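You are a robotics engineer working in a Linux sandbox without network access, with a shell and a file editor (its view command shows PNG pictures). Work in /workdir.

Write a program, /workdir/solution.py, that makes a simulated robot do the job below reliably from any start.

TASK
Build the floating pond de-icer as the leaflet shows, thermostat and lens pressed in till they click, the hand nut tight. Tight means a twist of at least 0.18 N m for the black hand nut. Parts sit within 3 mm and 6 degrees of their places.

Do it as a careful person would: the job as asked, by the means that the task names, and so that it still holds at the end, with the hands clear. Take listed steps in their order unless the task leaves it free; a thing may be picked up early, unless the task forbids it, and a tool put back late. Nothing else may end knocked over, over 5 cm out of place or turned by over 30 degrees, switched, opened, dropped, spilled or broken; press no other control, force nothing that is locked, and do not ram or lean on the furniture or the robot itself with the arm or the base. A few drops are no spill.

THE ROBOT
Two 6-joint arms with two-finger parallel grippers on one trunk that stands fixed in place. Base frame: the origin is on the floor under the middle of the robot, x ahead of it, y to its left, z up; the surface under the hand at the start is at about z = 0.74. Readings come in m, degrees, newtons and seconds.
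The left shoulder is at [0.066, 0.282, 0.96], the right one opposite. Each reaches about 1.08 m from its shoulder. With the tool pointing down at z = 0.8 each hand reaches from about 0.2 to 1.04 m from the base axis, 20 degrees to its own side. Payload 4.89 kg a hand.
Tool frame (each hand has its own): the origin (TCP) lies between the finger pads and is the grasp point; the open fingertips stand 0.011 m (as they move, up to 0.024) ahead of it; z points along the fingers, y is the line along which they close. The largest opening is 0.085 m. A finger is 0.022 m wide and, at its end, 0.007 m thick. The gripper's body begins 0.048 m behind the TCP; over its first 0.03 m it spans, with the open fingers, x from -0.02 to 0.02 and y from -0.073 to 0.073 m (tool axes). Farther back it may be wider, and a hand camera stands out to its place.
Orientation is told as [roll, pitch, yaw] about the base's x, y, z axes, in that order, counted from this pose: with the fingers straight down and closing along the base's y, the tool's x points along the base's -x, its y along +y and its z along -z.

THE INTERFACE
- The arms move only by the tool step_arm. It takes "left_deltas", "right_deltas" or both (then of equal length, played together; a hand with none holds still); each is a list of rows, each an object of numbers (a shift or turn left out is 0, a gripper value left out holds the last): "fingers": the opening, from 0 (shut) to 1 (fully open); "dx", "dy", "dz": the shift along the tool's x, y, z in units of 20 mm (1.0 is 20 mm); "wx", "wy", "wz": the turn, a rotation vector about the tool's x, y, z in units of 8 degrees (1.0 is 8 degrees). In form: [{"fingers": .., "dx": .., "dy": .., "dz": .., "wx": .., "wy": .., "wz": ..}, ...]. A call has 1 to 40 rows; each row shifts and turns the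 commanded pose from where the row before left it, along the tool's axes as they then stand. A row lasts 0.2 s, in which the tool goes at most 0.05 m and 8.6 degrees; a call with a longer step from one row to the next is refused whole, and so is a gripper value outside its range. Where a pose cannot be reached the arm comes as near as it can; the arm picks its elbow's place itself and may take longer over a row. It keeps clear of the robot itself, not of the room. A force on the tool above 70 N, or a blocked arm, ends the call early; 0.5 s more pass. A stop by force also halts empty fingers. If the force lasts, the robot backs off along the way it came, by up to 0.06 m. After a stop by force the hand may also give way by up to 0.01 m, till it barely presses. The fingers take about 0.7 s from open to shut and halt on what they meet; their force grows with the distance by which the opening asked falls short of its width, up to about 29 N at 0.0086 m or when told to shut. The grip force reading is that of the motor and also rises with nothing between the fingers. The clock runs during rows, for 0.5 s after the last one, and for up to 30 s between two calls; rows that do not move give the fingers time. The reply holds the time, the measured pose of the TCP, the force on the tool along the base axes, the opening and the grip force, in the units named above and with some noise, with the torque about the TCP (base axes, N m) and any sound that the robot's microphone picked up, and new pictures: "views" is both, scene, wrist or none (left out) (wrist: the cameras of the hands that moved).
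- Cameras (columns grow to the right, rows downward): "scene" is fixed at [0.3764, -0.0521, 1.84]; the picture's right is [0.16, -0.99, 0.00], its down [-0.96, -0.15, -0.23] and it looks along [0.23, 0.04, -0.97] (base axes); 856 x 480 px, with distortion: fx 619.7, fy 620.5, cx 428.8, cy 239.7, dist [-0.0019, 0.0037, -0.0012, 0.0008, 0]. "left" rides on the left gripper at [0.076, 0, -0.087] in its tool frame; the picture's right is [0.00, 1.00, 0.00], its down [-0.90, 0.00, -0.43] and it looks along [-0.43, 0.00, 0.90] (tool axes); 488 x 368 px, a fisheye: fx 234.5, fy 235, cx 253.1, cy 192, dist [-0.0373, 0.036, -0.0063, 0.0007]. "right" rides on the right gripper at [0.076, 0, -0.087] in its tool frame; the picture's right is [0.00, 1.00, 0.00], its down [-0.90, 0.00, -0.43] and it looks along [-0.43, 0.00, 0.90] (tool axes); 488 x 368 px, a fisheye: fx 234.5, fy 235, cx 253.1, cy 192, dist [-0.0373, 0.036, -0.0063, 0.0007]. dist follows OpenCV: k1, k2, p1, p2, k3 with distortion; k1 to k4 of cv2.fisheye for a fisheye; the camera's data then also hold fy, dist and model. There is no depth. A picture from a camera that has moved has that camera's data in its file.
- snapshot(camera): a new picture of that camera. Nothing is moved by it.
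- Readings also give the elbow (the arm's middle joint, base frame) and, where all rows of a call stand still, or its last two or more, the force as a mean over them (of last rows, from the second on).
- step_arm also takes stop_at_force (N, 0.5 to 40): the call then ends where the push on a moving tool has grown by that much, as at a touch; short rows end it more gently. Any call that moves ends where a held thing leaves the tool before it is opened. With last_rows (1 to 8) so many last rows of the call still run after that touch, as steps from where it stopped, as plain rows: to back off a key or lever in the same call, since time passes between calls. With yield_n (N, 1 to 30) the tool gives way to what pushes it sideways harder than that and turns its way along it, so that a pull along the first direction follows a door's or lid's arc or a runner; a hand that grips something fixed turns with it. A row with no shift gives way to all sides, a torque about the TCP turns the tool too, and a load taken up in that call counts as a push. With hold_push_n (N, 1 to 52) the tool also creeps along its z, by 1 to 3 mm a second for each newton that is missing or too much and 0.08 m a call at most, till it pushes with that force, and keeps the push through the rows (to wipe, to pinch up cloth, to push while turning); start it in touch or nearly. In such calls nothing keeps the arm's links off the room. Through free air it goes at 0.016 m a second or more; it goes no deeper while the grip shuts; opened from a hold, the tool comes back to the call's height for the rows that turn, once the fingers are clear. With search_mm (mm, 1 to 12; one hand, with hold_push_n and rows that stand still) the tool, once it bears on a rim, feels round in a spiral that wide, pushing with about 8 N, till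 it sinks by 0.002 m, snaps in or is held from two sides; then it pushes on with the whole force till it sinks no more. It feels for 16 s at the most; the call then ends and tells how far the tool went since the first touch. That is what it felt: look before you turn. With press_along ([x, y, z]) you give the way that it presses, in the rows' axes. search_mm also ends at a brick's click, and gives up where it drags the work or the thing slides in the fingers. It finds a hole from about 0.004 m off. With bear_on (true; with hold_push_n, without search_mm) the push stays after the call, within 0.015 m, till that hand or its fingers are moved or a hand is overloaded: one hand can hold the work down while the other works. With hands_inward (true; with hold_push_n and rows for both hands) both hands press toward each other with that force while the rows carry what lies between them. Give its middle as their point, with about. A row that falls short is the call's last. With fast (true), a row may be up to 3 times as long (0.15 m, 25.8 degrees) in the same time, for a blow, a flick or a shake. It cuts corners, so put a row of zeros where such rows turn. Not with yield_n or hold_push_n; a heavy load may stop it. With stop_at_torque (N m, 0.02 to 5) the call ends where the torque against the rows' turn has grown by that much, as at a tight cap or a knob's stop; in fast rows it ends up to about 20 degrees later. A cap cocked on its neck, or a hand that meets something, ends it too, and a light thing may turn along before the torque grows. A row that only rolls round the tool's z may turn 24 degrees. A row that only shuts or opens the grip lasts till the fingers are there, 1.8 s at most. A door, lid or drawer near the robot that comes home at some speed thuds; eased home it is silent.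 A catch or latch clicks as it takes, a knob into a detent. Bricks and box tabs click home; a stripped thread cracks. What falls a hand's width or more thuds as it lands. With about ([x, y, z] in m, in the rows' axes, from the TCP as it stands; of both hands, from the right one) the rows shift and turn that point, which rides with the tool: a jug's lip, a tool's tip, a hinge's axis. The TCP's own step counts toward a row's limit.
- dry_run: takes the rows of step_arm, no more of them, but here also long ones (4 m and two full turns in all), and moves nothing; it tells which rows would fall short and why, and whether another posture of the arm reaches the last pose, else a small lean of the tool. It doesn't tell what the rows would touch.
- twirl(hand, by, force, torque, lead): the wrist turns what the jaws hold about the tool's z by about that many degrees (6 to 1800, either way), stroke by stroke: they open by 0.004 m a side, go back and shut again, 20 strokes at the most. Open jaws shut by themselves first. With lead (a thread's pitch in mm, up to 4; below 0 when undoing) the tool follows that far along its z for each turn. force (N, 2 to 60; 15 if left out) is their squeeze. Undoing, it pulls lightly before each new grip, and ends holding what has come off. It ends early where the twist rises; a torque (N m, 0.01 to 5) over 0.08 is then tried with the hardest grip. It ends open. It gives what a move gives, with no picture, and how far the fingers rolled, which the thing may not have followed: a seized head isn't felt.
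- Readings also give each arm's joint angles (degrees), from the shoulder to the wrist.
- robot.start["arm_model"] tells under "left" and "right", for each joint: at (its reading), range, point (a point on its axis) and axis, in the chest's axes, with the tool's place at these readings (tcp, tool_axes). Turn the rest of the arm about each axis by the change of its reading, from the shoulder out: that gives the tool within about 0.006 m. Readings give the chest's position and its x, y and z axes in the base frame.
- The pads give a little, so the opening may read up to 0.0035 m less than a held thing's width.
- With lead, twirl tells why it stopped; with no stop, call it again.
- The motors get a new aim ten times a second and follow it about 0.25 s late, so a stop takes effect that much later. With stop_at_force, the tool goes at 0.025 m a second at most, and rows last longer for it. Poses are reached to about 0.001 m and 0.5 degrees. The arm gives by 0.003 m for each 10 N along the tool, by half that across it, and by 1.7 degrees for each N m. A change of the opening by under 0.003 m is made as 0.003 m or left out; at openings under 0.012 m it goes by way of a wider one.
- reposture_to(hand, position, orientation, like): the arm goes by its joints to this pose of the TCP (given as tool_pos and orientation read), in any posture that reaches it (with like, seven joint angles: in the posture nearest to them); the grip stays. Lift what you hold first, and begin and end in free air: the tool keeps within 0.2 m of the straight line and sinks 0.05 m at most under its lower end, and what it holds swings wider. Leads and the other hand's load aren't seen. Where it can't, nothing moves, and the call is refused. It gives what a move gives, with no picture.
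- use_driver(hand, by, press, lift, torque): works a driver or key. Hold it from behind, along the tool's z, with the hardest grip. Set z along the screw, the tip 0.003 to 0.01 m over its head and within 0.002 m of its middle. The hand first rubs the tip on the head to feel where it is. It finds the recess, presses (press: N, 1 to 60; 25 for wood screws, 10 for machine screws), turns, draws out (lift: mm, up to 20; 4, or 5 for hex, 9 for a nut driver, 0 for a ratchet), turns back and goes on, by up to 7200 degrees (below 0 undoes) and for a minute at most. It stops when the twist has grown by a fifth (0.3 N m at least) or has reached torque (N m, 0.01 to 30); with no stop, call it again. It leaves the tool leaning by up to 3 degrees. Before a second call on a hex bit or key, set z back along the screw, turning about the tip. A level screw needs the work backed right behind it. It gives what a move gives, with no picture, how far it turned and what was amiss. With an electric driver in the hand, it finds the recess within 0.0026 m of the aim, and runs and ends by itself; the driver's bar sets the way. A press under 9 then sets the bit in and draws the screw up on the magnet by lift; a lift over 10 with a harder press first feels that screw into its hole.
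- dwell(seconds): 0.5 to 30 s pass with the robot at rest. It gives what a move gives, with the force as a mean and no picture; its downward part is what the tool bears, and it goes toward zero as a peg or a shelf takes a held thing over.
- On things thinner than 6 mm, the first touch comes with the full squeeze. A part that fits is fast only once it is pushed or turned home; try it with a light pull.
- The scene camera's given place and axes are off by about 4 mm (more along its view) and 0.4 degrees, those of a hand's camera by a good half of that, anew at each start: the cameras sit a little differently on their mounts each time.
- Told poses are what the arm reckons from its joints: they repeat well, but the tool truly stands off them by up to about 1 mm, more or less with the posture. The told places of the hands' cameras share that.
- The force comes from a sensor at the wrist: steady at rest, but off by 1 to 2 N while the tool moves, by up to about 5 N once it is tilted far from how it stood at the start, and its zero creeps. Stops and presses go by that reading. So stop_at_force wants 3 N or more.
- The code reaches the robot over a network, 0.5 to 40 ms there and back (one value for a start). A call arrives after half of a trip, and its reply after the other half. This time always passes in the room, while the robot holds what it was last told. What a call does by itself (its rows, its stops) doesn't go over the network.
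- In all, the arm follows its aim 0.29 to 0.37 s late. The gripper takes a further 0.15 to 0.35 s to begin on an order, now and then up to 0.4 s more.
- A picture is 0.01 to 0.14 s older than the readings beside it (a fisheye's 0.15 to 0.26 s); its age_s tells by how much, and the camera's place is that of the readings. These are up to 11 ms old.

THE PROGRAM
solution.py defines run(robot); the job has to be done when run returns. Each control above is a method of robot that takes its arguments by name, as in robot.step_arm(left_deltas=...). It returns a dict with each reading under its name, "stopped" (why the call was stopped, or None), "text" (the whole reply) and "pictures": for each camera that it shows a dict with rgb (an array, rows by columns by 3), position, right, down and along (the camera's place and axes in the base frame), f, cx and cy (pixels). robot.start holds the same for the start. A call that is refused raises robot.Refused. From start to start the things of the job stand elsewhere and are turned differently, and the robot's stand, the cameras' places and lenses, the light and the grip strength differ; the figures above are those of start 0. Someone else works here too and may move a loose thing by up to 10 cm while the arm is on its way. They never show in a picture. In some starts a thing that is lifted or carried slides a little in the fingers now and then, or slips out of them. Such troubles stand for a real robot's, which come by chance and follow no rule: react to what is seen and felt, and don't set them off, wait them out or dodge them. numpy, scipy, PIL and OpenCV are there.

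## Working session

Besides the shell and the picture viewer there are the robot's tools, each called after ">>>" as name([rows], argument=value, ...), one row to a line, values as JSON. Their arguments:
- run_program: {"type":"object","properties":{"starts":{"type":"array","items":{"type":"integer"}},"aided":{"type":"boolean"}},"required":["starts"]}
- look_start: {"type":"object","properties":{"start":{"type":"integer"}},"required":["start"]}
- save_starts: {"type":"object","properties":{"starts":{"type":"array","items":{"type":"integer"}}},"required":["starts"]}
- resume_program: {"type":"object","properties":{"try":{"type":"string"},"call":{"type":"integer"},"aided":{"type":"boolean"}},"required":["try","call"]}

Start 0 reads:
clock: 0.0
left_tool_pos: [0.6521, 0.3113, 1.0911]
left_orientation: [0.0, 0.1, -0.1]
left_force: [0.0, 0.0, 0.0]
left_wrist_torque: [0.0, 0.0, 0.0]
left_grip_width: 0.0852
left_grasp_force: 0.1
left_joint angles: [-2.4, 13.2, 0.0, 82.7, 95.9, 90.0, -2.6]
left_elbow: [0.1572, 0.417, 1.374]
right_tool_pos: [0.6073, -0.2407, 1.0863]
right_orientation: [0.0, 0.0, 0.0]
right_force: [0.0, 0.0, 0.0]
right_wrist_torque: [0.0, 0.0, 0.0]
right_grip_width: 0.0852
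right_grasp_force: 0.0
right_joint angles: [4.7, 9.7, 0.0, 87.7, 97.4, 90.0, 4.7]
right_elbow: [0.1312, -0.4069, 1.379]
chest position: [-0.0, -0.0002, 0.96]
chest axes: [[1.0, -0.0002, 0.0], [0.0002, 1.0, 0.0], [0.0, 0.0, 1.0]]
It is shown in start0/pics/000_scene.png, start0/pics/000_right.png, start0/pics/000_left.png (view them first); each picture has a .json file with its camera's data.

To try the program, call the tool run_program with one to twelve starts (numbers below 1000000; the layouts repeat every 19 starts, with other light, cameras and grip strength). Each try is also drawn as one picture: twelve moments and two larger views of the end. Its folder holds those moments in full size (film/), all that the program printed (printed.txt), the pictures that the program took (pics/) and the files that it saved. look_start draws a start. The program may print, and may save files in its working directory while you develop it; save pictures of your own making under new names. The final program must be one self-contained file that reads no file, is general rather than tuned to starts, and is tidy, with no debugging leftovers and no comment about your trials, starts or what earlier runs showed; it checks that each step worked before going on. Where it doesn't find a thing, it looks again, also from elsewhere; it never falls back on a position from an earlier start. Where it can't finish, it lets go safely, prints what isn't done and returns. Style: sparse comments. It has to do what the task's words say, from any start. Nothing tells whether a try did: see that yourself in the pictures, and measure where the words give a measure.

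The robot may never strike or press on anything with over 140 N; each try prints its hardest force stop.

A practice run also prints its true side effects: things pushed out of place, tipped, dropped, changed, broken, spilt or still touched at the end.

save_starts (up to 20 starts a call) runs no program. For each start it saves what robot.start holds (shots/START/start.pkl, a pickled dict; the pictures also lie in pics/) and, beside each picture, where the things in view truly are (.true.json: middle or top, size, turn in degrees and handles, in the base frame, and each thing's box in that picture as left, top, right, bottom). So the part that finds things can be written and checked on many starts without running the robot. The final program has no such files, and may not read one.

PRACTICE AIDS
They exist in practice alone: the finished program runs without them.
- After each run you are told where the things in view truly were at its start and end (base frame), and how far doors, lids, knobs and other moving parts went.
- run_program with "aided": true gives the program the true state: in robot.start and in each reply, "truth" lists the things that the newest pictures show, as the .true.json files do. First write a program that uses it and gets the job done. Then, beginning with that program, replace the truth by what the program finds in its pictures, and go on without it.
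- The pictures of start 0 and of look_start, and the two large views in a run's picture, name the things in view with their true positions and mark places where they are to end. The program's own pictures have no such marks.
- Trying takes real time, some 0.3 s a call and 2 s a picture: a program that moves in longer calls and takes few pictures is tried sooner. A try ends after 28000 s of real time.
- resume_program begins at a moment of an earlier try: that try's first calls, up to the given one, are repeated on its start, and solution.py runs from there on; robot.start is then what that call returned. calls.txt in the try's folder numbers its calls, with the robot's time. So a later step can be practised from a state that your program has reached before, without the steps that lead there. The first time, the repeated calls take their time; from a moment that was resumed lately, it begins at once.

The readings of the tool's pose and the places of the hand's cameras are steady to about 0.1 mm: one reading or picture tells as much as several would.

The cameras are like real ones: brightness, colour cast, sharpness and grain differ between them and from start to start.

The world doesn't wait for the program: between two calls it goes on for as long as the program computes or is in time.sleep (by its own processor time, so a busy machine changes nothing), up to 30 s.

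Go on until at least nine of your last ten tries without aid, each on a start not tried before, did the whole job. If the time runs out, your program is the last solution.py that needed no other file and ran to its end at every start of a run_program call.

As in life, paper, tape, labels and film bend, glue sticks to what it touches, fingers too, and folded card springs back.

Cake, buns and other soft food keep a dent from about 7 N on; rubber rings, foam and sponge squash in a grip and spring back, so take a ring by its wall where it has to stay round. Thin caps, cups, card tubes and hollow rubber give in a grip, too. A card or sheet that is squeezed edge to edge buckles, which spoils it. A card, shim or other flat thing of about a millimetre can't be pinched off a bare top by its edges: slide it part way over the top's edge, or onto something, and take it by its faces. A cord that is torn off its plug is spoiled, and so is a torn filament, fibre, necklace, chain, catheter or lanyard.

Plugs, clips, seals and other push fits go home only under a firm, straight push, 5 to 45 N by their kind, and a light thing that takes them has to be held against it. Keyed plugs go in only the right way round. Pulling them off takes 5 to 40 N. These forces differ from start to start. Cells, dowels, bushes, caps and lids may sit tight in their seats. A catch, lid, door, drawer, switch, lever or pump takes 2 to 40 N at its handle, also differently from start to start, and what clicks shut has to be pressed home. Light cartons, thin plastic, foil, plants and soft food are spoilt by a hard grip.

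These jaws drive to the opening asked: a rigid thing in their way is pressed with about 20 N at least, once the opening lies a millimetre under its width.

```bash
cd /workdir; ls -laR . | head -50; cat start0/pics/*.json; nproc; free -g; python3 -c "import cv2, numpy, scipy; print(cv2.__version__, numpy.__version__, scipy.__version__)"; pip list 2>/dev/null
```

```text
.:
total 16
drwxr-xr-x  4 agent agent 4096 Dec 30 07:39 .
drwxr-xr-x 22 root  root  4096 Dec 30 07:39 ..
drwxr-xr-x  2 agent agent 4096 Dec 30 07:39 pics
drwxr-xr-x  3 agent agent 4096 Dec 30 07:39 start0

./pics:
total 8
drwxr-xr-x 2 agent agent 4096 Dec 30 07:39 .
drwxr-xr-x 4 agent agent 4096 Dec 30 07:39 ..

./start0:
total 12
drwxr-xr-x 3 agent agent 4096 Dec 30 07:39 .
drwxr-xr-x 4 agent agent 4096 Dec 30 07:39 ..
drwxr-xr-x 2 agent agent 4096 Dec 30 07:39 pics

./start0/pics:
total 1156
drwxr-xr-x 2 agent agent   4096 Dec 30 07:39 .
drwxr-xr-x 3 agent agent   4096 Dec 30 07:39 ..
-rw-r--r-- 1 agent agent    267 Jan  1  1970 000_left.json
-rw-r--r-- 1 agent agent 298554 Jan  1  1970 000_left.png
-rw-r--r-- 1 agent agent    273 Jan  1  1970 000_right.json
-rw-r--r-- 1 agent agent 244741 Jan  1  1970 000_right.png
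-rw-r--r-- 1 agent agent    276 Jan  1  1970 000_scene.json
-rw-r--r-- 1 agent agent 616783 Jan  1  1970 000_scene.png
{"position": [0.5763, 0.3107, 1.1781], "right": [0.003, 1.0, -0.0], "down": [0.903, -0.0028, 0.4297], "along": [0.4297, -0.0013, -0.903], "f": 234.5, "cx": 253.1, "cy": 192.0, "fy": 235.0, "dist": [-0.0373, 0.036, -0.0063, 0.0007], "model": "fisheye", "age_s": 0.197}{"position": [0.5322, -0.2406, 1.1732], "right": [0.001, 1.0, -0.0003], "down": [0.9026, -0.0007, 0.4304], "along": [0.4304, -0.0008, -0.9026], "f": 234.5, "cx": 253.1, "cy": 192.0, "fy": 235.0, "dist": [-0.0373, 0.036, -0.0063, 0.0007], "model": "fisheye", "age_s": 0.202}{"position": [0.3764, -0.0521, 1.84], "right": [0.1567, -0.9876, 0.0], "down": [-0.9614, -0.1526, -0.2289], "along": [0.2261, 0.0359, -0.9734], "f": 619.7, "cx": 428.8, "cy": 239.7, "fy": 620.5, "dist": [-0.0019, 0.0037, -0.0012, 0.0008, 0], "model": "radial", "age_s": 0.019}2
               total        used        free      shared  buff/cache   available
Mem:               3           0           3           0           0           3
Swap:              0           0           0
4.12.0 2.3.5 1.16.1
```

View /workdir/start0/pics/000_scene.png

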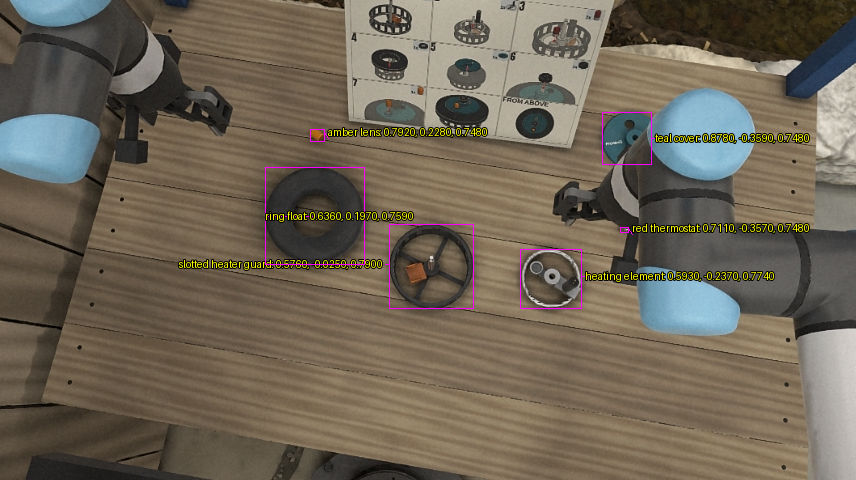

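View /workdir/start0/pics/000_right.png

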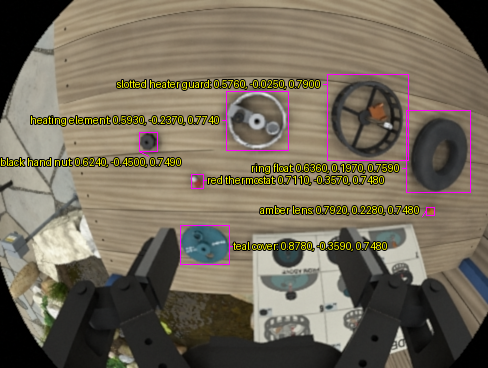

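View /workdir/start0/pics/000_left.png

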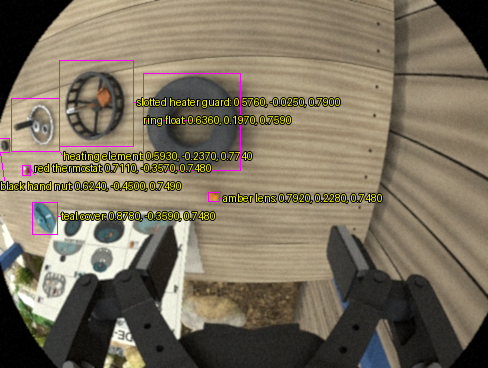

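>>> save_starts(starts=[0,1,2,3,4,5,6,7,8,9,10,11,12,13,14,15,16,17,18])

```text
shots/0: start.pkl, pics/000_scene.true.json, pics/000_right.true.json, pics/000_left.true.json
shots/1: start.pkl, pics/000_scene.true.json, pics/000_right.true.json, pics/000_left.true.json
shots/2: start.pkl, pics/000_scene.true.json, pics/000_right.true.json, pics/000_left.true.json
shots/3: start.pkl, pics/000_scene.true.json, pics/000_right.true.json, pics/000_left.true.json
shots/4: start.pkl, pics/000_scene.true.json, pics/000_right.true.json, pics/000_left.true.json
shots/5: start.pkl, pics/000_scene.true.json, pics/000_right.true.json, pics/000_left.true.json
shots/6: start.pkl, pics/000_scene.true.json, pics/000_right.true.json, pics/000_left.true.json
shots/7: start.pkl, pics/000_scene.true.json, pics/000_right.true.json, pics/000_left.true.json
shots/8: start.pkl, pics/000_scene.true.json, pics/000_right.true.json, pics/000_left.true.json
shots/9: start.pkl, pics/000_scene.true.json, pics/000_right.true.json, pics/000_left.true.json
shots/10: start.pkl, pics/000_scene.true.json, pics/000_right.true.json, pics/000_left.true.json
shots/11: start.pkl, pics/000_scene.true.json, pics/000_right.true.json, pics/000_left.true.json
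shots/12: start.pkl, pics/000_scene.true.json, pics/000_right.true.json, pics/000_left.true.json
shots/13: start.pkl, pics/000_scene.true.json, pics/000_right.true.json, pics/000_left.true.json
shots/14: start.pkl, pics/000_scene.true.json, pics/000_right.true.json, pics/000_left.true.json
shots/15: start.pkl, pics/000_scene.true.json, pics/000_right.true.json, pics/000_left.true.json
shots/16: start.pkl, pics/000_scene.true.json, pics/000_right.true.json, pics/000_left.true.json
shots/17: start.pkl, pics/000_scene.true.json, pics/000_right.true.json, pics/000_left.true.json
shots/18: start.pkl, pics/000_scene.true.json, pics/000_right.true.json, pics/000_left.true.json
```

```bash
cd /workdir; ls -R shots/0; cat shots/0/pics/000_scene.true.json; echo; cat shots/0/pics/000_right.true.json; python3 -c "
import pickle
d=pickle.load(open('shots/0/start.pkl','rb'))
for k,v in d.items():
    if k=='pictures':
        for c,p in v.items(): print(c,{a:(b if a!='rgb' else b.shape) for a,b in p.items()})
    else: print(k,v)
"
```

```text
shots/0:
pics
start.pkl

shots/0/pics:
000_left.json
000_left.png
000_left.true.json
000_right.json
000_right.png
000_right.true.json
000_scene.json
000_scene.png
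000_scene.true.json
{"time_s": 0.0, "things": [{"name": "slotted heater guard", "centre": [0.576, -0.025, 0.79], "size": [0.146, 0.146, 0.101], "yaw": 28.0, "tilt": 0, "foot_top_z": [0.74, 0.841], "box": [389, 224, 473, 308]}, {"name": "heating element", "centre": [0.593, -0.237, 0.774], "size": [0.111, 0.111, 0.071], "yaw": 156.0, "tilt": 0, "foot_top_z": [0.739, 0.81], "box": [520, 249, 581, 308]}, {"name": "ring float", "centre": [0.636, 0.197, 0.759], "size": [0.176, 0.176, 0.038], "yaw": -177.0, "tilt": 0, "foot_top_z": [0.74, 0.778], "box": [265, 167, 364, 264]}, {"name": "teal cover", "centre": [0.878, -0.359, 0.748], "size": [0.116, 0.116, 0.017], "yaw": -72.0, "tilt": 0, "foot_top_z": [0.74, 0.757], "box": [602, 112, 651, 164]}, {"name": "red thermostat", "centre": [0.711, -0.357, 0.748], "size": [0.016, 0.016, 0.025], "yaw": 24.0, "tilt": 90, "foot_top_z": [0.74, 0.756], "box": [620, 227, 628, 232]}, {"name": "black hand nut", "centre": [0.624, -0.45, 0.749], "size": [0.034, 0.034, 0.019], "yaw": 122.0, "tilt": 0, "foot_top_z": [0.74, 0.759]}, {"name": "amber lens", "centre": [0.792, 0.228, 0.748], "size": [0.016, 0.016, 0.022], "yaw": 64.0, "tilt": 90, "foot_top_z": [0.74, 0.756], "box": [310, 129, 324, 141]}]}
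{"time_s": 0.0, "things": [{"name": "slotted heater guard", "centre": [0.576, -0.025, 0.79], "size": [0.146, 0.146, 0.101], "yaw": 28.0, "tilt": 0, "foot_top_z": [0.74, 0.841], "box": [327, 74, 408, 160]}, {"name": "heating element", "centre": [0.593, -0.237, 0.774], "size": [0.111, 0.111, 0.071], "yaw": 156.0, "tilt": 0, "foot_top_z": [0.739, 0.81], "box": [226, 91, 288, 150]}, {"name": "ring float", "centre": [0.636, 0.197, 0.759], "size": [0.176, 0.176, 0.038], "yaw": -177.0, "tilt": 0, "foot_top_z": [0.74, 0.778], "box": [406, 110, 470, 192]}, {"name": "teal cover", "centre": [0.878, -0.359, 0.748], "size": [0.116, 0.116, 0.017], "yaw": -72.0, "tilt": 0, "foot_top_z": [0.74, 0.757], "box": [180, 225, 229, 264]}, {"name": "red thermostat", "centre": [0.711, -0.357, 0.748], "size": [0.016, 0.016, 0.025], "yaw": 24.0, "tilt": 90, "foot_top_z": [0.74, 0.756], "box": [191, 174, 203, 188]}, {"name": "black hand nut", "centre": [0.624, -0.45, 0.749], "size": [0.034, 0.034, 0.019], "yaw": 122.0, "tilt": 0, "foot_top_z": [0.74, 0.759], "box": [139, 132, 157, 151]}, {"name": "amber lens", "centre": [0.792, 0.228, 0.748], "size": [0.016, 0.016, 0.022], "yaw": 64.0, "tilt": 90, "foot_top_z": [0.74, 0.756], "box": [426, 207, 434, 215]}]}stopped None
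text clock: 0.0
left_tool_pos: [0.6521, 0.3113, 1.0911]
left_orientation: [0.0, 0.1, -0.1]
left_force: [0.0, 0.0, 0.0]
left_wrist_torque: [0.0, 0.0, 0.0]
left_grip_width: 0.0852
left_grasp_force: 0.1
left_joint angles: [-2.4, 13.2, 0.0, 82.7, 95.9, 90.0, -2.6]
left_elbow: [0.1572, 0.417, 1.374]
right_tool_pos: [0.6073, -0.2407, 1.0863]
right_orientation: [0.0, 0.0, 0.0]
right_force: [0.0, 0.0, 0.0]
right_wrist_torque: [0.0, 0.0, 0.0]
right_grip_width: 0.0852
right_grasp_force: 0.0
right_joint angles: [4.7, 9.7, 0.0, 87.7, 97.4, 90.0, 4.7]
right_elbow: [0.1312, -0.4069, 1.379]
chest position: [-0.0, -0.0002, 0.96]
chest axes: [[1.0, -0.0002, 0.0], [0.0002, 1.0, 0.0], [0.0, 0.0, 1.0]]
clock 0.0
left_tool_pos [0.6521, 0.3113, 1.0911]
left_orientation [0.0, 0.1, -0.1]
left_force [0.0, 0.0, 0.0]
left_wrist_torque [0.0, 0.0, 0.0]
left_grip_width 0.0852
left_grasp_force 0.1
left_joint angles [-2.4, 13.2, 0.0, 82.7, 95.9, 90.0, -2.6]
left_elbow [0.1572, 0.417, 1.374]
right_tool_pos [0.6073, -0.2407, 1.0863]
right_orientation [0.0, 0.0, 0.0]
right_force [0.0, 0.0, 0.0]
right_wrist_torque [0.0, 0.0, 0.0]
right_grip_width 0.0852
right_grasp_force 0.0
right_joint angles [4.7, 9.7, 0.0, 87.7, 97.4, 90.0, 4.7]
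right_elbow [0.1312, -0.4069, 1.379]
chest position [-0.0, -0.0002, 0.96]
chest axes [[1.0, -0.0002, 0.0], [0.0002, 1.0, 0.0], [0.0, 0.0, 1.0]]
scene {'position': array([ 0.3764, -0.0521,  1.84  ]), 'right': array([ 0.1567, -0.9876,  0.    ]), 'down': array([-0.9614, -0.1526, -0.2289]), 'along': array([ 0.2261,  0.0359, -0.9734]), 'f': 619.7, 'cx': 428.8, 'cy': 239.7, 'fy': 620.5, 'dist': array([-0.0019,  0.0037, -0.0012,  0.0008,  0.    ]), 'model': 'radial', 'age_s': 0.019, 'rgb': (480, 856, 3)}
right {'position': array([ 0.5322, -0.2406,  1.1732]), 'right': array([ 1.e-03,  1.e+00, -3.e-04]), 'down': array([ 9.026e-01, -7.000e-04,  4.304e-01]), 'along': array([ 4.304e-01, -8.000e-04, -9.026e-01]), 'f': 234.5, 'cx': 253.1, 'cy': 192.0, 'fy': 235.0, 'dist': array([-0.0373,  0.036 , -0.0063,  0.0007]), 'model': 'fisheye', 'age_s': 0.202, 'rgb': (368, 488, 3)}
left {'position': array([0.5763, 0.3107, 1.1781]), 'right': array([ 0.003,  1.   , -0.   ]), 'down': array([ 0.903 , -0.0028,  0.4297]), 'along': array([ 0.4297, -0.0013, -0.903 ]), 'f': 234.5, 'cx': 253.1, 'cy': 192.0, 'fy': 235.0, 'dist': array([-0.0373,  0.036 , -0.0063,  0.0007]), 'model': 'fisheye', 'age_s': 0.197, 'rgb': (368, 488, 3)}
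arm_model {'left': {'at': [-2.45, 13.21, 0.0, 82.72, 95.88, 90.05, -2.55], 'range': [[-170.0, 170.0], [-95.0, 112.0], [0.0, 0.0], [2.0, 164.0], [-66.0, 273.0], [-170.0, 170.0], [-175.0, 175.0]], 'point': [[0.06, 0.42, 0.0], [0.0659, 0.2821, 0.0], [0.0659, 0.2821, 0.0], [0.1574, 0.4172, 0.4137], [0.5469, 0.4338, 0.3732], [0.5523, 0.3069, 0.3732], [0.6521, 0.3113, 0.2731]], 'axis': [[0.0, 0.0, -1.0], [-0.0427, 0.9991, 0.0], [0.0, 0.0, 0.0], [-0.0427, 0.9991, 0.0], [0.0427, -0.9991, 0.0], [0.9991, 0.0427, -0.0011], [0.0011, -0.0008, 1.0]], 'slides': [False, False, False, False, False, False, False], 'tcp': [0.652, 0.3114, 0.131], 'tool_axes': [[-1.0, 0.0018, 0.0011], [0.0018, 1.0, 0.0008], [-0.0011, 0.0008, -1.0]]}, 'right': {'at': [4.69, 9.69, 0.0, 87.73, 97.42, 89.97, 4.66], 'range': [[-170.0, 170.0], [-95.0, 112.0], [0.0, 0.0], [2.0, 164.0], [-66.0, 273.0], [-170.0, 170.0], [-175.0, 175.0]], 'point': [[0.06, -0.42, 0.0], [0.0487, -0.2825, 0.0], [0.0487, -0.2825, 0.0], [0.1307, -0.4072, 0.4189], [0.5181, -0.3754, 0.3683], [0.5078, -0.2489, 0.3683], [0.6074, -0.2406, 0.2683]], 'axis': [[0.0, 0.0, 1.0], [-0.0817, 0.9967, 0.0], [0.0, 0.0, 0.0], [-0.0817, 0.9967, 0.0], [0.0817, -0.9967, 0.0], [-0.9967, -0.0817, 0.0], [-0.0001, 0.0006, -1.0]], 'slides': [False, False, False, False, False, False, False], 'tcp': [0.6074, -0.2405, 0.1263], 'tool_axes': [[-1.0, -0.0005, 0.0001], [-0.0005, 1.0, 0.0006], [-0.0001, 0.0006, -1.0]]}}
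```

```bash
cd /workdir; python3 -c "
import json
for s in range(19):
    d=json.load(open(f'shots/{s}/pics/000_scene.true.json'))
    j=json.load(open(f'shots/{s}/pics/000_scene.json'))
    print(s, j['position'], j['along'], j['f'])
    for t in d['things']: print('   ',t['name'].ljust(22),t['centre'],t['size'],t['yaw'],t['tilt'],t['foot_top_z'],t.get('box'))
"
python3 -c "
import cv2, numpy as np
ims=[cv2.imread(f'/workdir/shots/{s}/pics/000_scene.png') for s in range(19)]
print([i.shape for i in ims])
ims.append(ims[0]*0)
for k in range(0,20,4):
    g=np.vstack([np.hstack(ims[k:k+2]),np.hstack(ims[k+2:k+4])])
    cv2.imwrite(f'/workdir/pics/g{k}.png',g)
"
```

```text
0 [0.3764, -0.0521, 1.84] [0.2261, 0.0359, -0.9734] 619.7
    slotted heater guard   [0.576, -0.025, 0.79] [0.146, 0.146, 0.101] 28.0 0 [0.74, 0.841] [389, 224, 473, 308]
    heating element        [0.593, -0.237, 0.774] [0.111, 0.111, 0.071] 156.0 0 [0.739, 0.81] [520, 249, 581, 308]
    ring float             [0.636, 0.197, 0.759] [0.176, 0.176, 0.038] -177.0 0 [0.74, 0.778] [265, 167, 364, 264]
    teal cover             [0.878, -0.359, 0.748] [0.116, 0.116, 0.017] -72.0 0 [0.74, 0.757] [602, 112, 651, 164]
    red thermostat         [0.711, -0.357, 0.748] [0.016, 0.016, 0.025] 24.0 90 [0.74, 0.756] [620, 227, 628, 232]
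    black hand nut         [0.624, -0.45, 0.749] [0.034, 0.034, 0.019] 122.0 0 [0.74, 0.759] None
    amber lens             [0.792, 0.228, 0.748] [0.016, 0.016, 0.022] 64.0 90 [0.74, 0.756] [310, 129, 324, 141]
1 [0.3387, 0.5704, 1.9152] [0.3872, -0.4639, -0.7968] 640.1
    slotted heater guard   [0.832, -0.05, 0.79] [0.146, 0.146, 0.101] 164.0 0 [0.74, 0.841] [408, 238, 475, 300]
    heating element        [0.591, -0.123, 0.774] [0.111, 0.111, 0.071] 2.0 0 [0.739, 0.81] [526, 290, 577, 334]
    ring float             [0.78, 0.178, 0.759] [0.176, 0.176, 0.038] -76.0 0 [0.74, 0.778] [344, 314, 401, 400]
    teal cover             [0.749, -0.274, 0.748] [0.116, 0.116, 0.017] -147.0 0 [0.74, 0.757] [505, 211, 555, 252]
    red thermostat         [0.835, -0.41, 0.748] [0.016, 0.016, 0.025] -44.0 90 [0.74, 0.756] [528, 172, 537, 183]
    black hand nut         [0.783, -0.403, 0.749] [0.034, 0.034, 0.019] 112.0 0 [0.74, 0.759] [542, 181, 556, 195]
    amber lens             [0.842, 0.323, 0.748] [0.016, 0.016, 0.022] -80.0 90 [0.74, 0.756] [309, 385, 321, 398]
2 [0.44, -0.8443, 1.4297] [0.3142, 0.7383, -0.5969] 615.8
    slotted heater guard   [0.697, -0.023, 0.79] [0.146, 0.146, 0.101] -122.0 0 [0.74, 0.841] [341, 217, 425, 291]
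    heating element        [0.824, -0.445, 0.774] [0.111, 0.111, 0.071] -57.0 0 [0.739, 0.81] [539, 370, 623, 459]
    ring float             [0.692, 0.221, 0.759] [0.176, 0.176, 0.038] -67.0 0 [0.74, 0.778] [296, 162, 384, 220]
    teal cover             [0.744, -0.23, 0.748] [0.116, 0.116, 0.017] 98.0 0 [0.74, 0.757] [419, 308, 494, 363]
    red thermostat         [0.91, -0.201, 0.748] [0.016, 0.016, 0.025] 114.0 90 [0.74, 0.756] [531, 284, 549, 300]
    black hand nut         [0.894, -0.038, 0.749] [0.034, 0.034, 0.019] 124.0 0 [0.74, 0.759] [477, 231, 496, 247]
    amber lens             [0.855, 0.037, 0.748] [0.016, 0.016, 0.022] 7.0 90 [0.74, 0.756] [443, 219, 456, 229]
3 [0.2488, -0.6934, 1.4723] [0.4531, 0.5396, -0.7096] 640.1
    slotted heater guard   [0.743, 0.05, 0.79] [0.146, 0.146, 0.101] -127.0 0 [0.74, 0.841] [331, 130, 414, 204]
    heating element        [0.636, -0.238, 0.774] [0.111, 0.111, 0.071] 42.0 0 [0.739, 0.81] [396, 264, 470, 330]
    ring float             [0.8, 0.306, 0.759] [0.176, 0.176, 0.038] 12.0 0 [0.74, 0.778] [276, 68, 364, 129]
    teal cover             [0.673, -0.453, 0.748] [0.116, 0.116, 0.017] -70.0 0 [0.74, 0.757] [515, 346, 605, 424]
    red thermostat         [0.816, -0.204, 0.748] [0.016, 0.016, 0.025] -36.0 90 [0.74, 0.756] [495, 226, 512, 236]
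    black hand nut         [0.778, -0.1, 0.749] [0.034, 0.034, 0.019] 45.0 0 [0.74, 0.759] [434, 198, 454, 215]
    amber lens             [0.875, 0.049, 0.748] [0.016, 0.016, 0.022] 8.0 90 [0.74, 0.756] [424, 139, 437, 151]
4 [0.4649, 0.0954, 1.8282] [0.1913, -0.0134, -0.9814] 613.8
    slotted heater guard   [0.774, 0.047, 0.79] [0.146, 0.146, 0.101] -87.0 0 [0.74, 0.841] [405, 148, 486, 231]
    heating element        [0.59, -0.035, 0.774] [0.111, 0.111, 0.071] 1.0 0 [0.739, 0.81] [468, 258, 530, 319]
    ring float             [0.662, 0.28, 0.759] [0.176, 0.176, 0.038] -78.0 0 [0.74, 0.778] [267, 211, 369, 311]
    teal cover             [0.869, -0.221, 0.748] [0.116, 0.116, 0.017] 158.0 0 [0.74, 0.757] [552, 104, 616, 163]
    red thermostat         [0.738, -0.261, 0.748] [0.016, 0.016, 0.025] -6.0 90 [0.74, 0.756] [611, 190, 620, 206]
    black hand nut         [0.745, -0.088, 0.749] [0.034, 0.034, 0.019] 35.0 0 [0.74, 0.759] [511, 191, 530, 210]
    amber lens             [0.839, 0.395, 0.748] [0.016, 0.016, 0.022] 153.0 90 [0.74, 0.756] [248, 164, 260, 177]
5 [0.2939, 0.3501, 1.663] [0.3162, -0.3965, -0.8619] 551.4
    slotted heater guard   [0.781, -0.042, 0.79] [0.146, 0.146, 0.101] -101.0 0 [0.74, 0.841] [316, 170, 392, 241]
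    heating element        [0.558, -0.194, 0.774] [0.111, 0.111, 0.071] -1.0 0 [0.739, 0.81] [463, 196, 517, 242]
    ring float             [0.688, 0.184, 0.759] [0.176, 0.176, 0.038] 10.0 0 [0.74, 0.778] [255, 268, 357, 367]
    teal cover             [0.752, -0.243, 0.748] [0.116, 0.116, 0.017] 126.0 0 [0.74, 0.757] [402, 134, 456, 178]
    red thermostat         [0.668, -0.412, 0.748] [0.016, 0.016, 0.025] 59.0 90 [0.74, 0.756] [501, 121, 514, 131]
    black hand nut         [0.512, -0.319, 0.749] [0.034, 0.034, 0.019] -114.0 0 [0.74, 0.759] [535, 180, 553, 197]
    amber lens             [0.765, 0.351, 0.748] [0.016, 0.016, 0.022] 66.0 90 [0.74, 0.756] [198, 355, 214, 369]
6 [0.4969, 0.5946, 1.5977] [0.1805, -0.5168, -0.8369] 615.8
    slotted heater guard   [0.828, 0.095, 0.79] [0.146, 0.146, 0.101] -92.0 0 [0.74, 0.841] [294, 178, 384, 262]
    heating element        [0.667, -0.071, 0.774] [0.111, 0.111, 0.071] -115.0 0 [0.739, 0.81] [430, 139, 485, 195]
    ring float             [0.766, 0.297, 0.759] [0.176, 0.176, 0.038] -81.0 0 [0.74, 0.778] [262, 280, 383, 397]
    teal cover             [0.838, -0.097, 0.748] [0.116, 0.116, 0.017] -110.0 0 [0.74, 0.757] [346, 118, 409, 167]
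    red thermostat         [0.617, 0.077, 0.748] [0.016, 0.016, 0.025] -88.0 90 [0.74, 0.756] None
    black hand nut         [0.761, -0.213, 0.749] [0.034, 0.034, 0.019] 15.0 0 [0.74, 0.759] [428, 97, 446, 114]
    amber lens             [0.708, 0.138, 0.748] [0.016, 0.016, 0.022] -14.0 90 [0.74, 0.756] [391, 257, 406, 271]
7 [0.5405, -0.6064, 1.383] [0.1774, 0.7664, -0.6174] 561.5
    slotted heater guard   [0.75, 0.069, 0.79] [0.146, 0.146, 0.101] -85.0 0 [0.74, 0.841] [417, 231, 506, 310]
    heating element        [0.557, -0.027, 0.774] [0.111, 0.111, 0.071] 12.0 0 [0.739, 0.81] [318, 291, 390, 368]
    ring float             [0.597, 0.314, 0.759] [0.176, 0.176, 0.038] -119.0 0 [0.74, 0.778] [307, 173, 397, 236]
    teal cover             [0.773, -0.104, 0.748] [0.116, 0.116, 0.017] -166.0 0 [0.74, 0.757] [468, 324, 548, 386]
    red thermostat         [0.707, -0.206, 0.748] [0.016, 0.016, 0.025] -11.0 90 [0.74, 0.756] [476, 412, 497, 425]
    black hand nut         [0.599, -0.178, 0.749] [0.034, 0.034, 0.019] 118.0 0 [0.74, 0.759] [388, 402, 413, 429]
    amber lens             [0.758, 0.287, 0.748] [0.016, 0.016, 0.022] -152.0 90 [0.74, 0.756] [430, 198, 442, 209]
    leaflet                [0.969, 0.022, 0.873] [0.42, 0.193, 0.265] -86.0 0 [0.74, 1.005] [493, 77, 770, 388]
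8 [0.2671, -0.8161, 1.3659] [0.4446, 0.7151, -0.5395] 640.1
    slotted heater guard   [0.687, -0.082, 0.79] [0.146, 0.146, 0.101] -170.0 0 [0.74, 0.841] [364, 228, 455, 309]
    heating element        [0.725, -0.265, 0.774] [0.111, 0.111, 0.071] -78.0 0 [0.739, 0.81] [460, 285, 535, 361]
    ring float             [0.754, 0.115, 0.759] [0.176, 0.176, 0.038] -178.0 0 [0.74, 0.778] [340, 181, 434, 242]
    teal cover             [0.87, -0.3, 0.748] [0.116, 0.116, 0.017] -105.0 0 [0.74, 0.757] [549, 290, 628, 340]
    red thermostat         [0.576, -0.284, 0.748] [0.016, 0.016, 0.025] 25.0 90 [0.74, 0.756] [406, 370, 426, 391]
    black hand nut         [0.856, -0.443, 0.749] [0.034, 0.034, 0.019] 70.0 0 [0.74, 0.759] [643, 357, 670, 380]
    amber lens             [0.703, 0.263, 0.748] [0.016, 0.016, 0.022] 29.0 90 [0.74, 0.756] [323, 185, 335, 196]
9 [0.4686, 0.5038, 1.6194] [0.3022, -0.4775, -0.825] 470.4
    slotted heater guard   [0.82, 0.088, 0.79] [0.146, 0.146, 0.101] -97.0 0 [0.74, 0.841] [358, 228, 426, 294]
    heating element        [0.758, -0.097, 0.774] [0.111, 0.111, 0.071] -8.0 0 [0.739, 0.81] [437, 200, 479, 234]
    ring float             [0.758, 0.308, 0.759] [0.176, 0.176, 0.038] -94.0 0 [0.74, 0.778] [305, 313, 400, 407]
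    teal cover             [0.916, -0.123, 0.748] [0.116, 0.116, 0.017] -102.0 0 [0.74, 0.757] [386, 168, 433, 203]
    red thermostat         [0.794, -0.286, 0.748] [0.016, 0.016, 0.025] 76.0 90 [0.74, 0.756] [479, 156, 490, 167]
    black hand nut         [0.9, -0.292, 0.749] [0.034, 0.034, 0.019] -157.0 0 [0.74, 0.759] [444, 137, 456, 149]
    amber lens             [0.897, 0.328, 0.748] [0.016, 0.016, 0.022] 105.0 90 [0.74, 0.756] [287, 325, 299, 338]
10 [0.043, -0.958, 1.508] [0.4107, 0.7498, -0.5188] 640.1
    slotted heater guard   [0.593, 0.016, 0.79] [0.146, 0.146, 0.101] 91.0 0 [0.74, 0.841] [396, 234, 467, 296]
    heating element        [0.545, -0.173, 0.774] [0.111, 0.111, 0.071] -86.0 0 [0.739, 0.81] [430, 295, 488, 352]
    ring float             [0.529, 0.214, 0.759] [0.176, 0.176, 0.038] -83.0 0 [0.74, 0.778] [326, 209, 404, 260]
    teal cover             [0.717, -0.246, 0.748] [0.116, 0.116, 0.017] -97.0 0 [0.74, 0.757] [526, 308, 589, 349]
    red thermostat         [0.754, -0.016, 0.748] [0.016, 0.016, 0.025] -180.0 90 [0.74, 0.756] [497, 256, 510, 266]
    black hand nut         [0.661, -0.367, 0.749] [0.034, 0.034, 0.019] -106.0 0 [0.74, 0.759] [565, 363, 587, 382]
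    amber lens             [0.811, 0.21, 0.748] [0.016, 0.016, 0.022] 137.0 90 [0.74, 0.756] [467, 207, 476, 214]
    leaflet                [0.949, 0.0, 0.873] [0.42, 0.193, 0.265] -90.0 0 [0.74, 1.005] [485, 97, 681, 297]
11 [0.3083, 0.0074, 1.7631] [0.3812, -0.1314, -0.9151] 640.1
    slotted heater guard   [0.739, -0.078, 0.79] [0.146, 0.146, 0.101] -91.0 0 [0.74, 0.841] [345, 202, 432, 288]
    heating element        [0.599, -0.239, 0.774] [0.111, 0.111, 0.071] 164.0 0 [0.739, 0.81] [475, 261, 541, 322]
    ring float             [0.728, 0.136, 0.759] [0.176, 0.176, 0.038] -114.0 0 [0.74, 0.778] [212, 237, 322, 337]
    teal cover             [0.808, -0.241, 0.748] [0.116, 0.116, 0.017] 75.0 0 [0.74, 0.757] [432, 159, 497, 217]
    red thermostat         [0.673, -0.47, 0.748] [0.016, 0.016, 0.025] -164.0 90 [0.74, 0.756] [606, 204, 622, 219]
    black hand nut         [0.705, -0.422, 0.749] [0.034, 0.034, 0.019] -20.0 0 [0.74, 0.759] [571, 194, 591, 213]
    amber lens             [0.872, 0.269, 0.748] [0.016, 0.016, 0.022] 84.0 90 [0.74, 0.756] [167, 235, 182, 245]
12 [0.4459, -0.2895, 1.8244] [0.217, 0.1988, -0.9557] 592.9
    slotted heater guard   [0.711, -0.009, 0.79] [0.146, 0.146, 0.101] 156.0 0 [0.74, 0.841] [376, 174, 454, 251]
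    heating element        [0.661, -0.264, 0.774] [0.111, 0.111, 0.071] -88.0 0 [0.739, 0.81] [470, 294, 518, 332]
    ring float             [0.707, 0.225, 0.759] [0.176, 0.176, 0.038] 71.0 0 [0.74, 0.778] [283, 97, 373, 182]
    teal cover             [0.844, -0.41, 0.748] [0.116, 0.116, 0.017] -86.0 0 [0.74, 0.757] [590, 274, 654, 335]
    red thermostat         [0.671, -0.424, 0.748] [0.016, 0.016, 0.025] 7.0 90 [0.74, 0.756] [564, 371, 578, 388]
    black hand nut         [0.615, -0.453, 0.749] [0.034, 0.034, 0.019] -148.0 0 [0.74, 0.759] [554, 405, 575, 425]
    amber lens             [0.836, -0.003, 0.748] [0.016, 0.016, 0.022] -160.0 90 [0.74, 0.756] [451, 162, 462, 175]
13 [0.4497, -0.7491, 1.3481] [0.2984, 0.7583, -0.5796] 497.3
    slotted heater guard   [0.795, 0.005, 0.79] [0.146, 0.146, 0.101] -86.0 0 [0.74, 0.841] [414, 202, 486, 266]
    heating element        [0.714, -0.177, 0.774] [0.111, 0.111, 0.071] -134.0 0 [0.739, 0.81] [417, 283, 480, 333]
    ring float             [0.706, 0.225, 0.759] [0.176, 0.176, 0.038] -73.0 0 [0.74, 0.778] [340, 171, 416, 220]
    teal cover             [0.608, -0.345, 0.748] [0.116, 0.116, 0.017] -178.0 0 [0.74, 0.757] [386, 372, 467, 442]
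    red thermostat         [0.912, -0.12, 0.748] [0.016, 0.016, 0.025] -94.0 90 [0.74, 0.756] [524, 257, 537, 270]
    black hand nut         [0.852, -0.378, 0.749] [0.034, 0.034, 0.019] -44.0 0 [0.74, 0.759] [572, 358, 596, 380]
    amber lens             [1.001, 0.229, 0.748] [0.016, 0.016, 0.022] -173.0 90 [0.74, 0.756] None
14 [0.4787, -0.5196, 1.4496] [0.3683, 0.664, -0.6507] 485.5
    slotted heater guard   [0.772, 0.106, 0.79] [0.146, 0.146, 0.101] -85.0 0 [0.74, 0.841] [370, 246, 443, 312]
    heating element        [0.64, -0.063, 0.774] [0.111, 0.111, 0.071] -153.0 0 [0.739, 0.81] [351, 346, 415, 402]
    ring float             [0.763, 0.334, 0.759] [0.176, 0.176, 0.038] -140.0 0 [0.74, 0.778] [332, 191, 397, 249]
    teal cover             [0.802, -0.084, 0.748] [0.116, 0.116, 0.017] -85.0 0 [0.74, 0.757] [438, 319, 503, 373]
    red thermostat         [0.899, 0.112, 0.748] [0.016, 0.016, 0.025] -25.0 90 [0.74, 0.756] [453, 255, 465, 263]
    black hand nut         [0.735, -0.215, 0.749] [0.034, 0.034, 0.019] -15.0 0 [0.74, 0.759] [469, 406, 492, 430]
    amber lens             [0.853, 0.548, 0.748] [0.016, 0.016, 0.022] -151.0 90 [0.74, 0.756] [355, 164, 364, 172]
15 [-0.0421, -1.2074, 1.7807] [0.4437, 0.6669, -0.5987] 640.1
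    slotted heater guard   [0.677, -0.061, 0.79] [0.146, 0.146, 0.101] -82.0 0 [0.74, 0.841] [388, 215, 443, 264]
    heating element        [0.506, -0.138, 0.774] [0.111, 0.111, 0.071] -69.0 0 [0.739, 0.81] [353, 256, 397, 301]
    ring float             [0.685, 0.156, 0.759] [0.176, 0.176, 0.038] 175.0 0 [0.74, 0.778] [346, 182, 408, 225]
    teal cover             [0.668, -0.31, 0.748] [0.116, 0.116, 0.017] -128.0 0 [0.74, 0.757] [445, 284, 493, 317]
    red thermostat         [0.792, 0.011, 0.748] [0.016, 0.016, 0.025] 139.0 90 [0.74, 0.756] [431, 215, 441, 221]
    black hand nut         [0.839, -0.327, 0.749] [0.034, 0.034, 0.019] 172.0 0 [0.74, 0.759] [522, 269, 535, 281]
    amber lens             [0.869, 0.2, 0.748] [0.016, 0.016, 0.022] 14.0 90 [0.74, 0.756] None
16 [0.1291, -0.7672, 1.3967] [0.4508, 0.6937, -0.5617] 621.6
    slotted heater guard   [0.623, -0.041, 0.79] [0.146, 0.146, 0.101] -135.0 0 [0.74, 0.841] [396, 215, 481, 290]
    heating element        [0.433, -0.027, 0.774] [0.111, 0.111, 0.071] -95.0 0 [0.739, 0.81] [304, 256, 371, 319]
    ring float             [0.508, 0.216, 0.759] [0.176, 0.176, 0.038] -68.0 0 [0.74, 0.778] [270, 181, 362, 242]
    teal cover             [0.745, -0.346, 0.748] [0.116, 0.116, 0.017] 41.0 0 [0.74, 0.757] [579, 312, 658, 367]
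    red thermostat         [0.604, -0.192, 0.748] [0.016, 0.016, 0.025] 25.0 90 [0.74, 0.756] [475, 304, 490, 321]
    black hand nut         [0.528, -0.382, 0.749] [0.034, 0.034, 0.019] 76.0 0 [0.74, 0.759] [511, 399, 538, 425]
    amber lens             [0.75, 0.324, 0.748] [0.016, 0.016, 0.022] 176.0 90 [0.74, 0.756] [390, 157, 401, 165]
17 [0.4879, -0.6646, 1.5092] [0.3548, 0.6798, -0.6418] 634.6
    slotted heater guard   [0.814, 0.098, 0.79] [0.146, 0.146, 0.101] -18.0 0 [0.74, 0.841] [347, 228, 431, 302]
    heating element        [0.706, -0.109, 0.774] [0.111, 0.111, 0.071] -52.0 0 [0.739, 0.81] [347, 329, 420, 409]
    ring float             [0.779, 0.394, 0.759] [0.176, 0.176, 0.038] 114.0 0 [0.74, 0.778] [270, 155, 357, 216]
    teal cover             [0.905, -0.265, 0.748] [0.116, 0.116, 0.017] -175.0 0 [0.74, 0.757] [514, 371, 597, 440]
    red thermostat         [0.75, -0.22, 0.748] [0.016, 0.016, 0.025] -71.0 90 [0.74, 0.756] [436, 411, 455, 430]
    black hand nut         [0.832, -0.162, 0.749] [0.034, 0.034, 0.019] -19.0 0 [0.74, 0.759] [464, 357, 486, 379]
    amber lens             [0.676, 0.072, 0.748] [0.016, 0.016, 0.022] 31.0 90 [0.74, 0.756] [314, 298, 329, 312]
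18 [0.4086, -0.0446, 1.7801] [0.1596, -0.0855, -0.9835] 575.2
    slotted heater guard   [0.714, -0.105, 0.79] [0.146, 0.146, 0.101] -91.0 0 [0.74, 0.841] [339, 138, 419, 219]
    heating element        [0.487, -0.195, 0.774] [0.111, 0.111, 0.071] 78.0 0 [0.739, 0.81] [451, 235, 510, 294]
    ring float             [0.622, 0.117, 0.759] [0.176, 0.176, 0.038] -64.0 0 [0.74, 0.778] [242, 229, 343, 329]
    teal cover             [0.752, -0.295, 0.748] [0.116, 0.116, 0.017] -113.0 0 [0.74, 0.757] [429, 90, 489, 147]
    red thermostat         [0.598, -0.453, 0.748] [0.016, 0.016, 0.025] 34.0 90 [0.74, 0.756] [565, 141, 580, 154]
    black hand nut         [0.535, -0.453, 0.749] [0.034, 0.034, 0.019] 146.0 0 [0.74, 0.759] [581, 166, 599, 185]
    amber lens             [0.77, 0.195, 0.748] [0.016, 0.016, 0.022] -169.0 90 [0.74, 0.756] [214, 222, 226, 232]
    leaflet                [0.94, 0.022, 0.873] [0.42, 0.193, 0.265] -88.0 0 [0.74, 1.005] [71, -3, 387, 206]
[(480, 856, 3), (480, 856, 3), (480, 856, 3), (480, 856, 3), (480, 856, 3), (480, 856, 3), (480, 856, 3), (480, 856, 3), (480, 856, 3), (480, 856, 3), (480, 856, 3), (480, 856, 3), (480, 856, 3), (480, 856, 3), (480, 856, 3), (480, 856, 3), (480, 856, 3), (480, 856, 3), (480, 856, 3)]
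```

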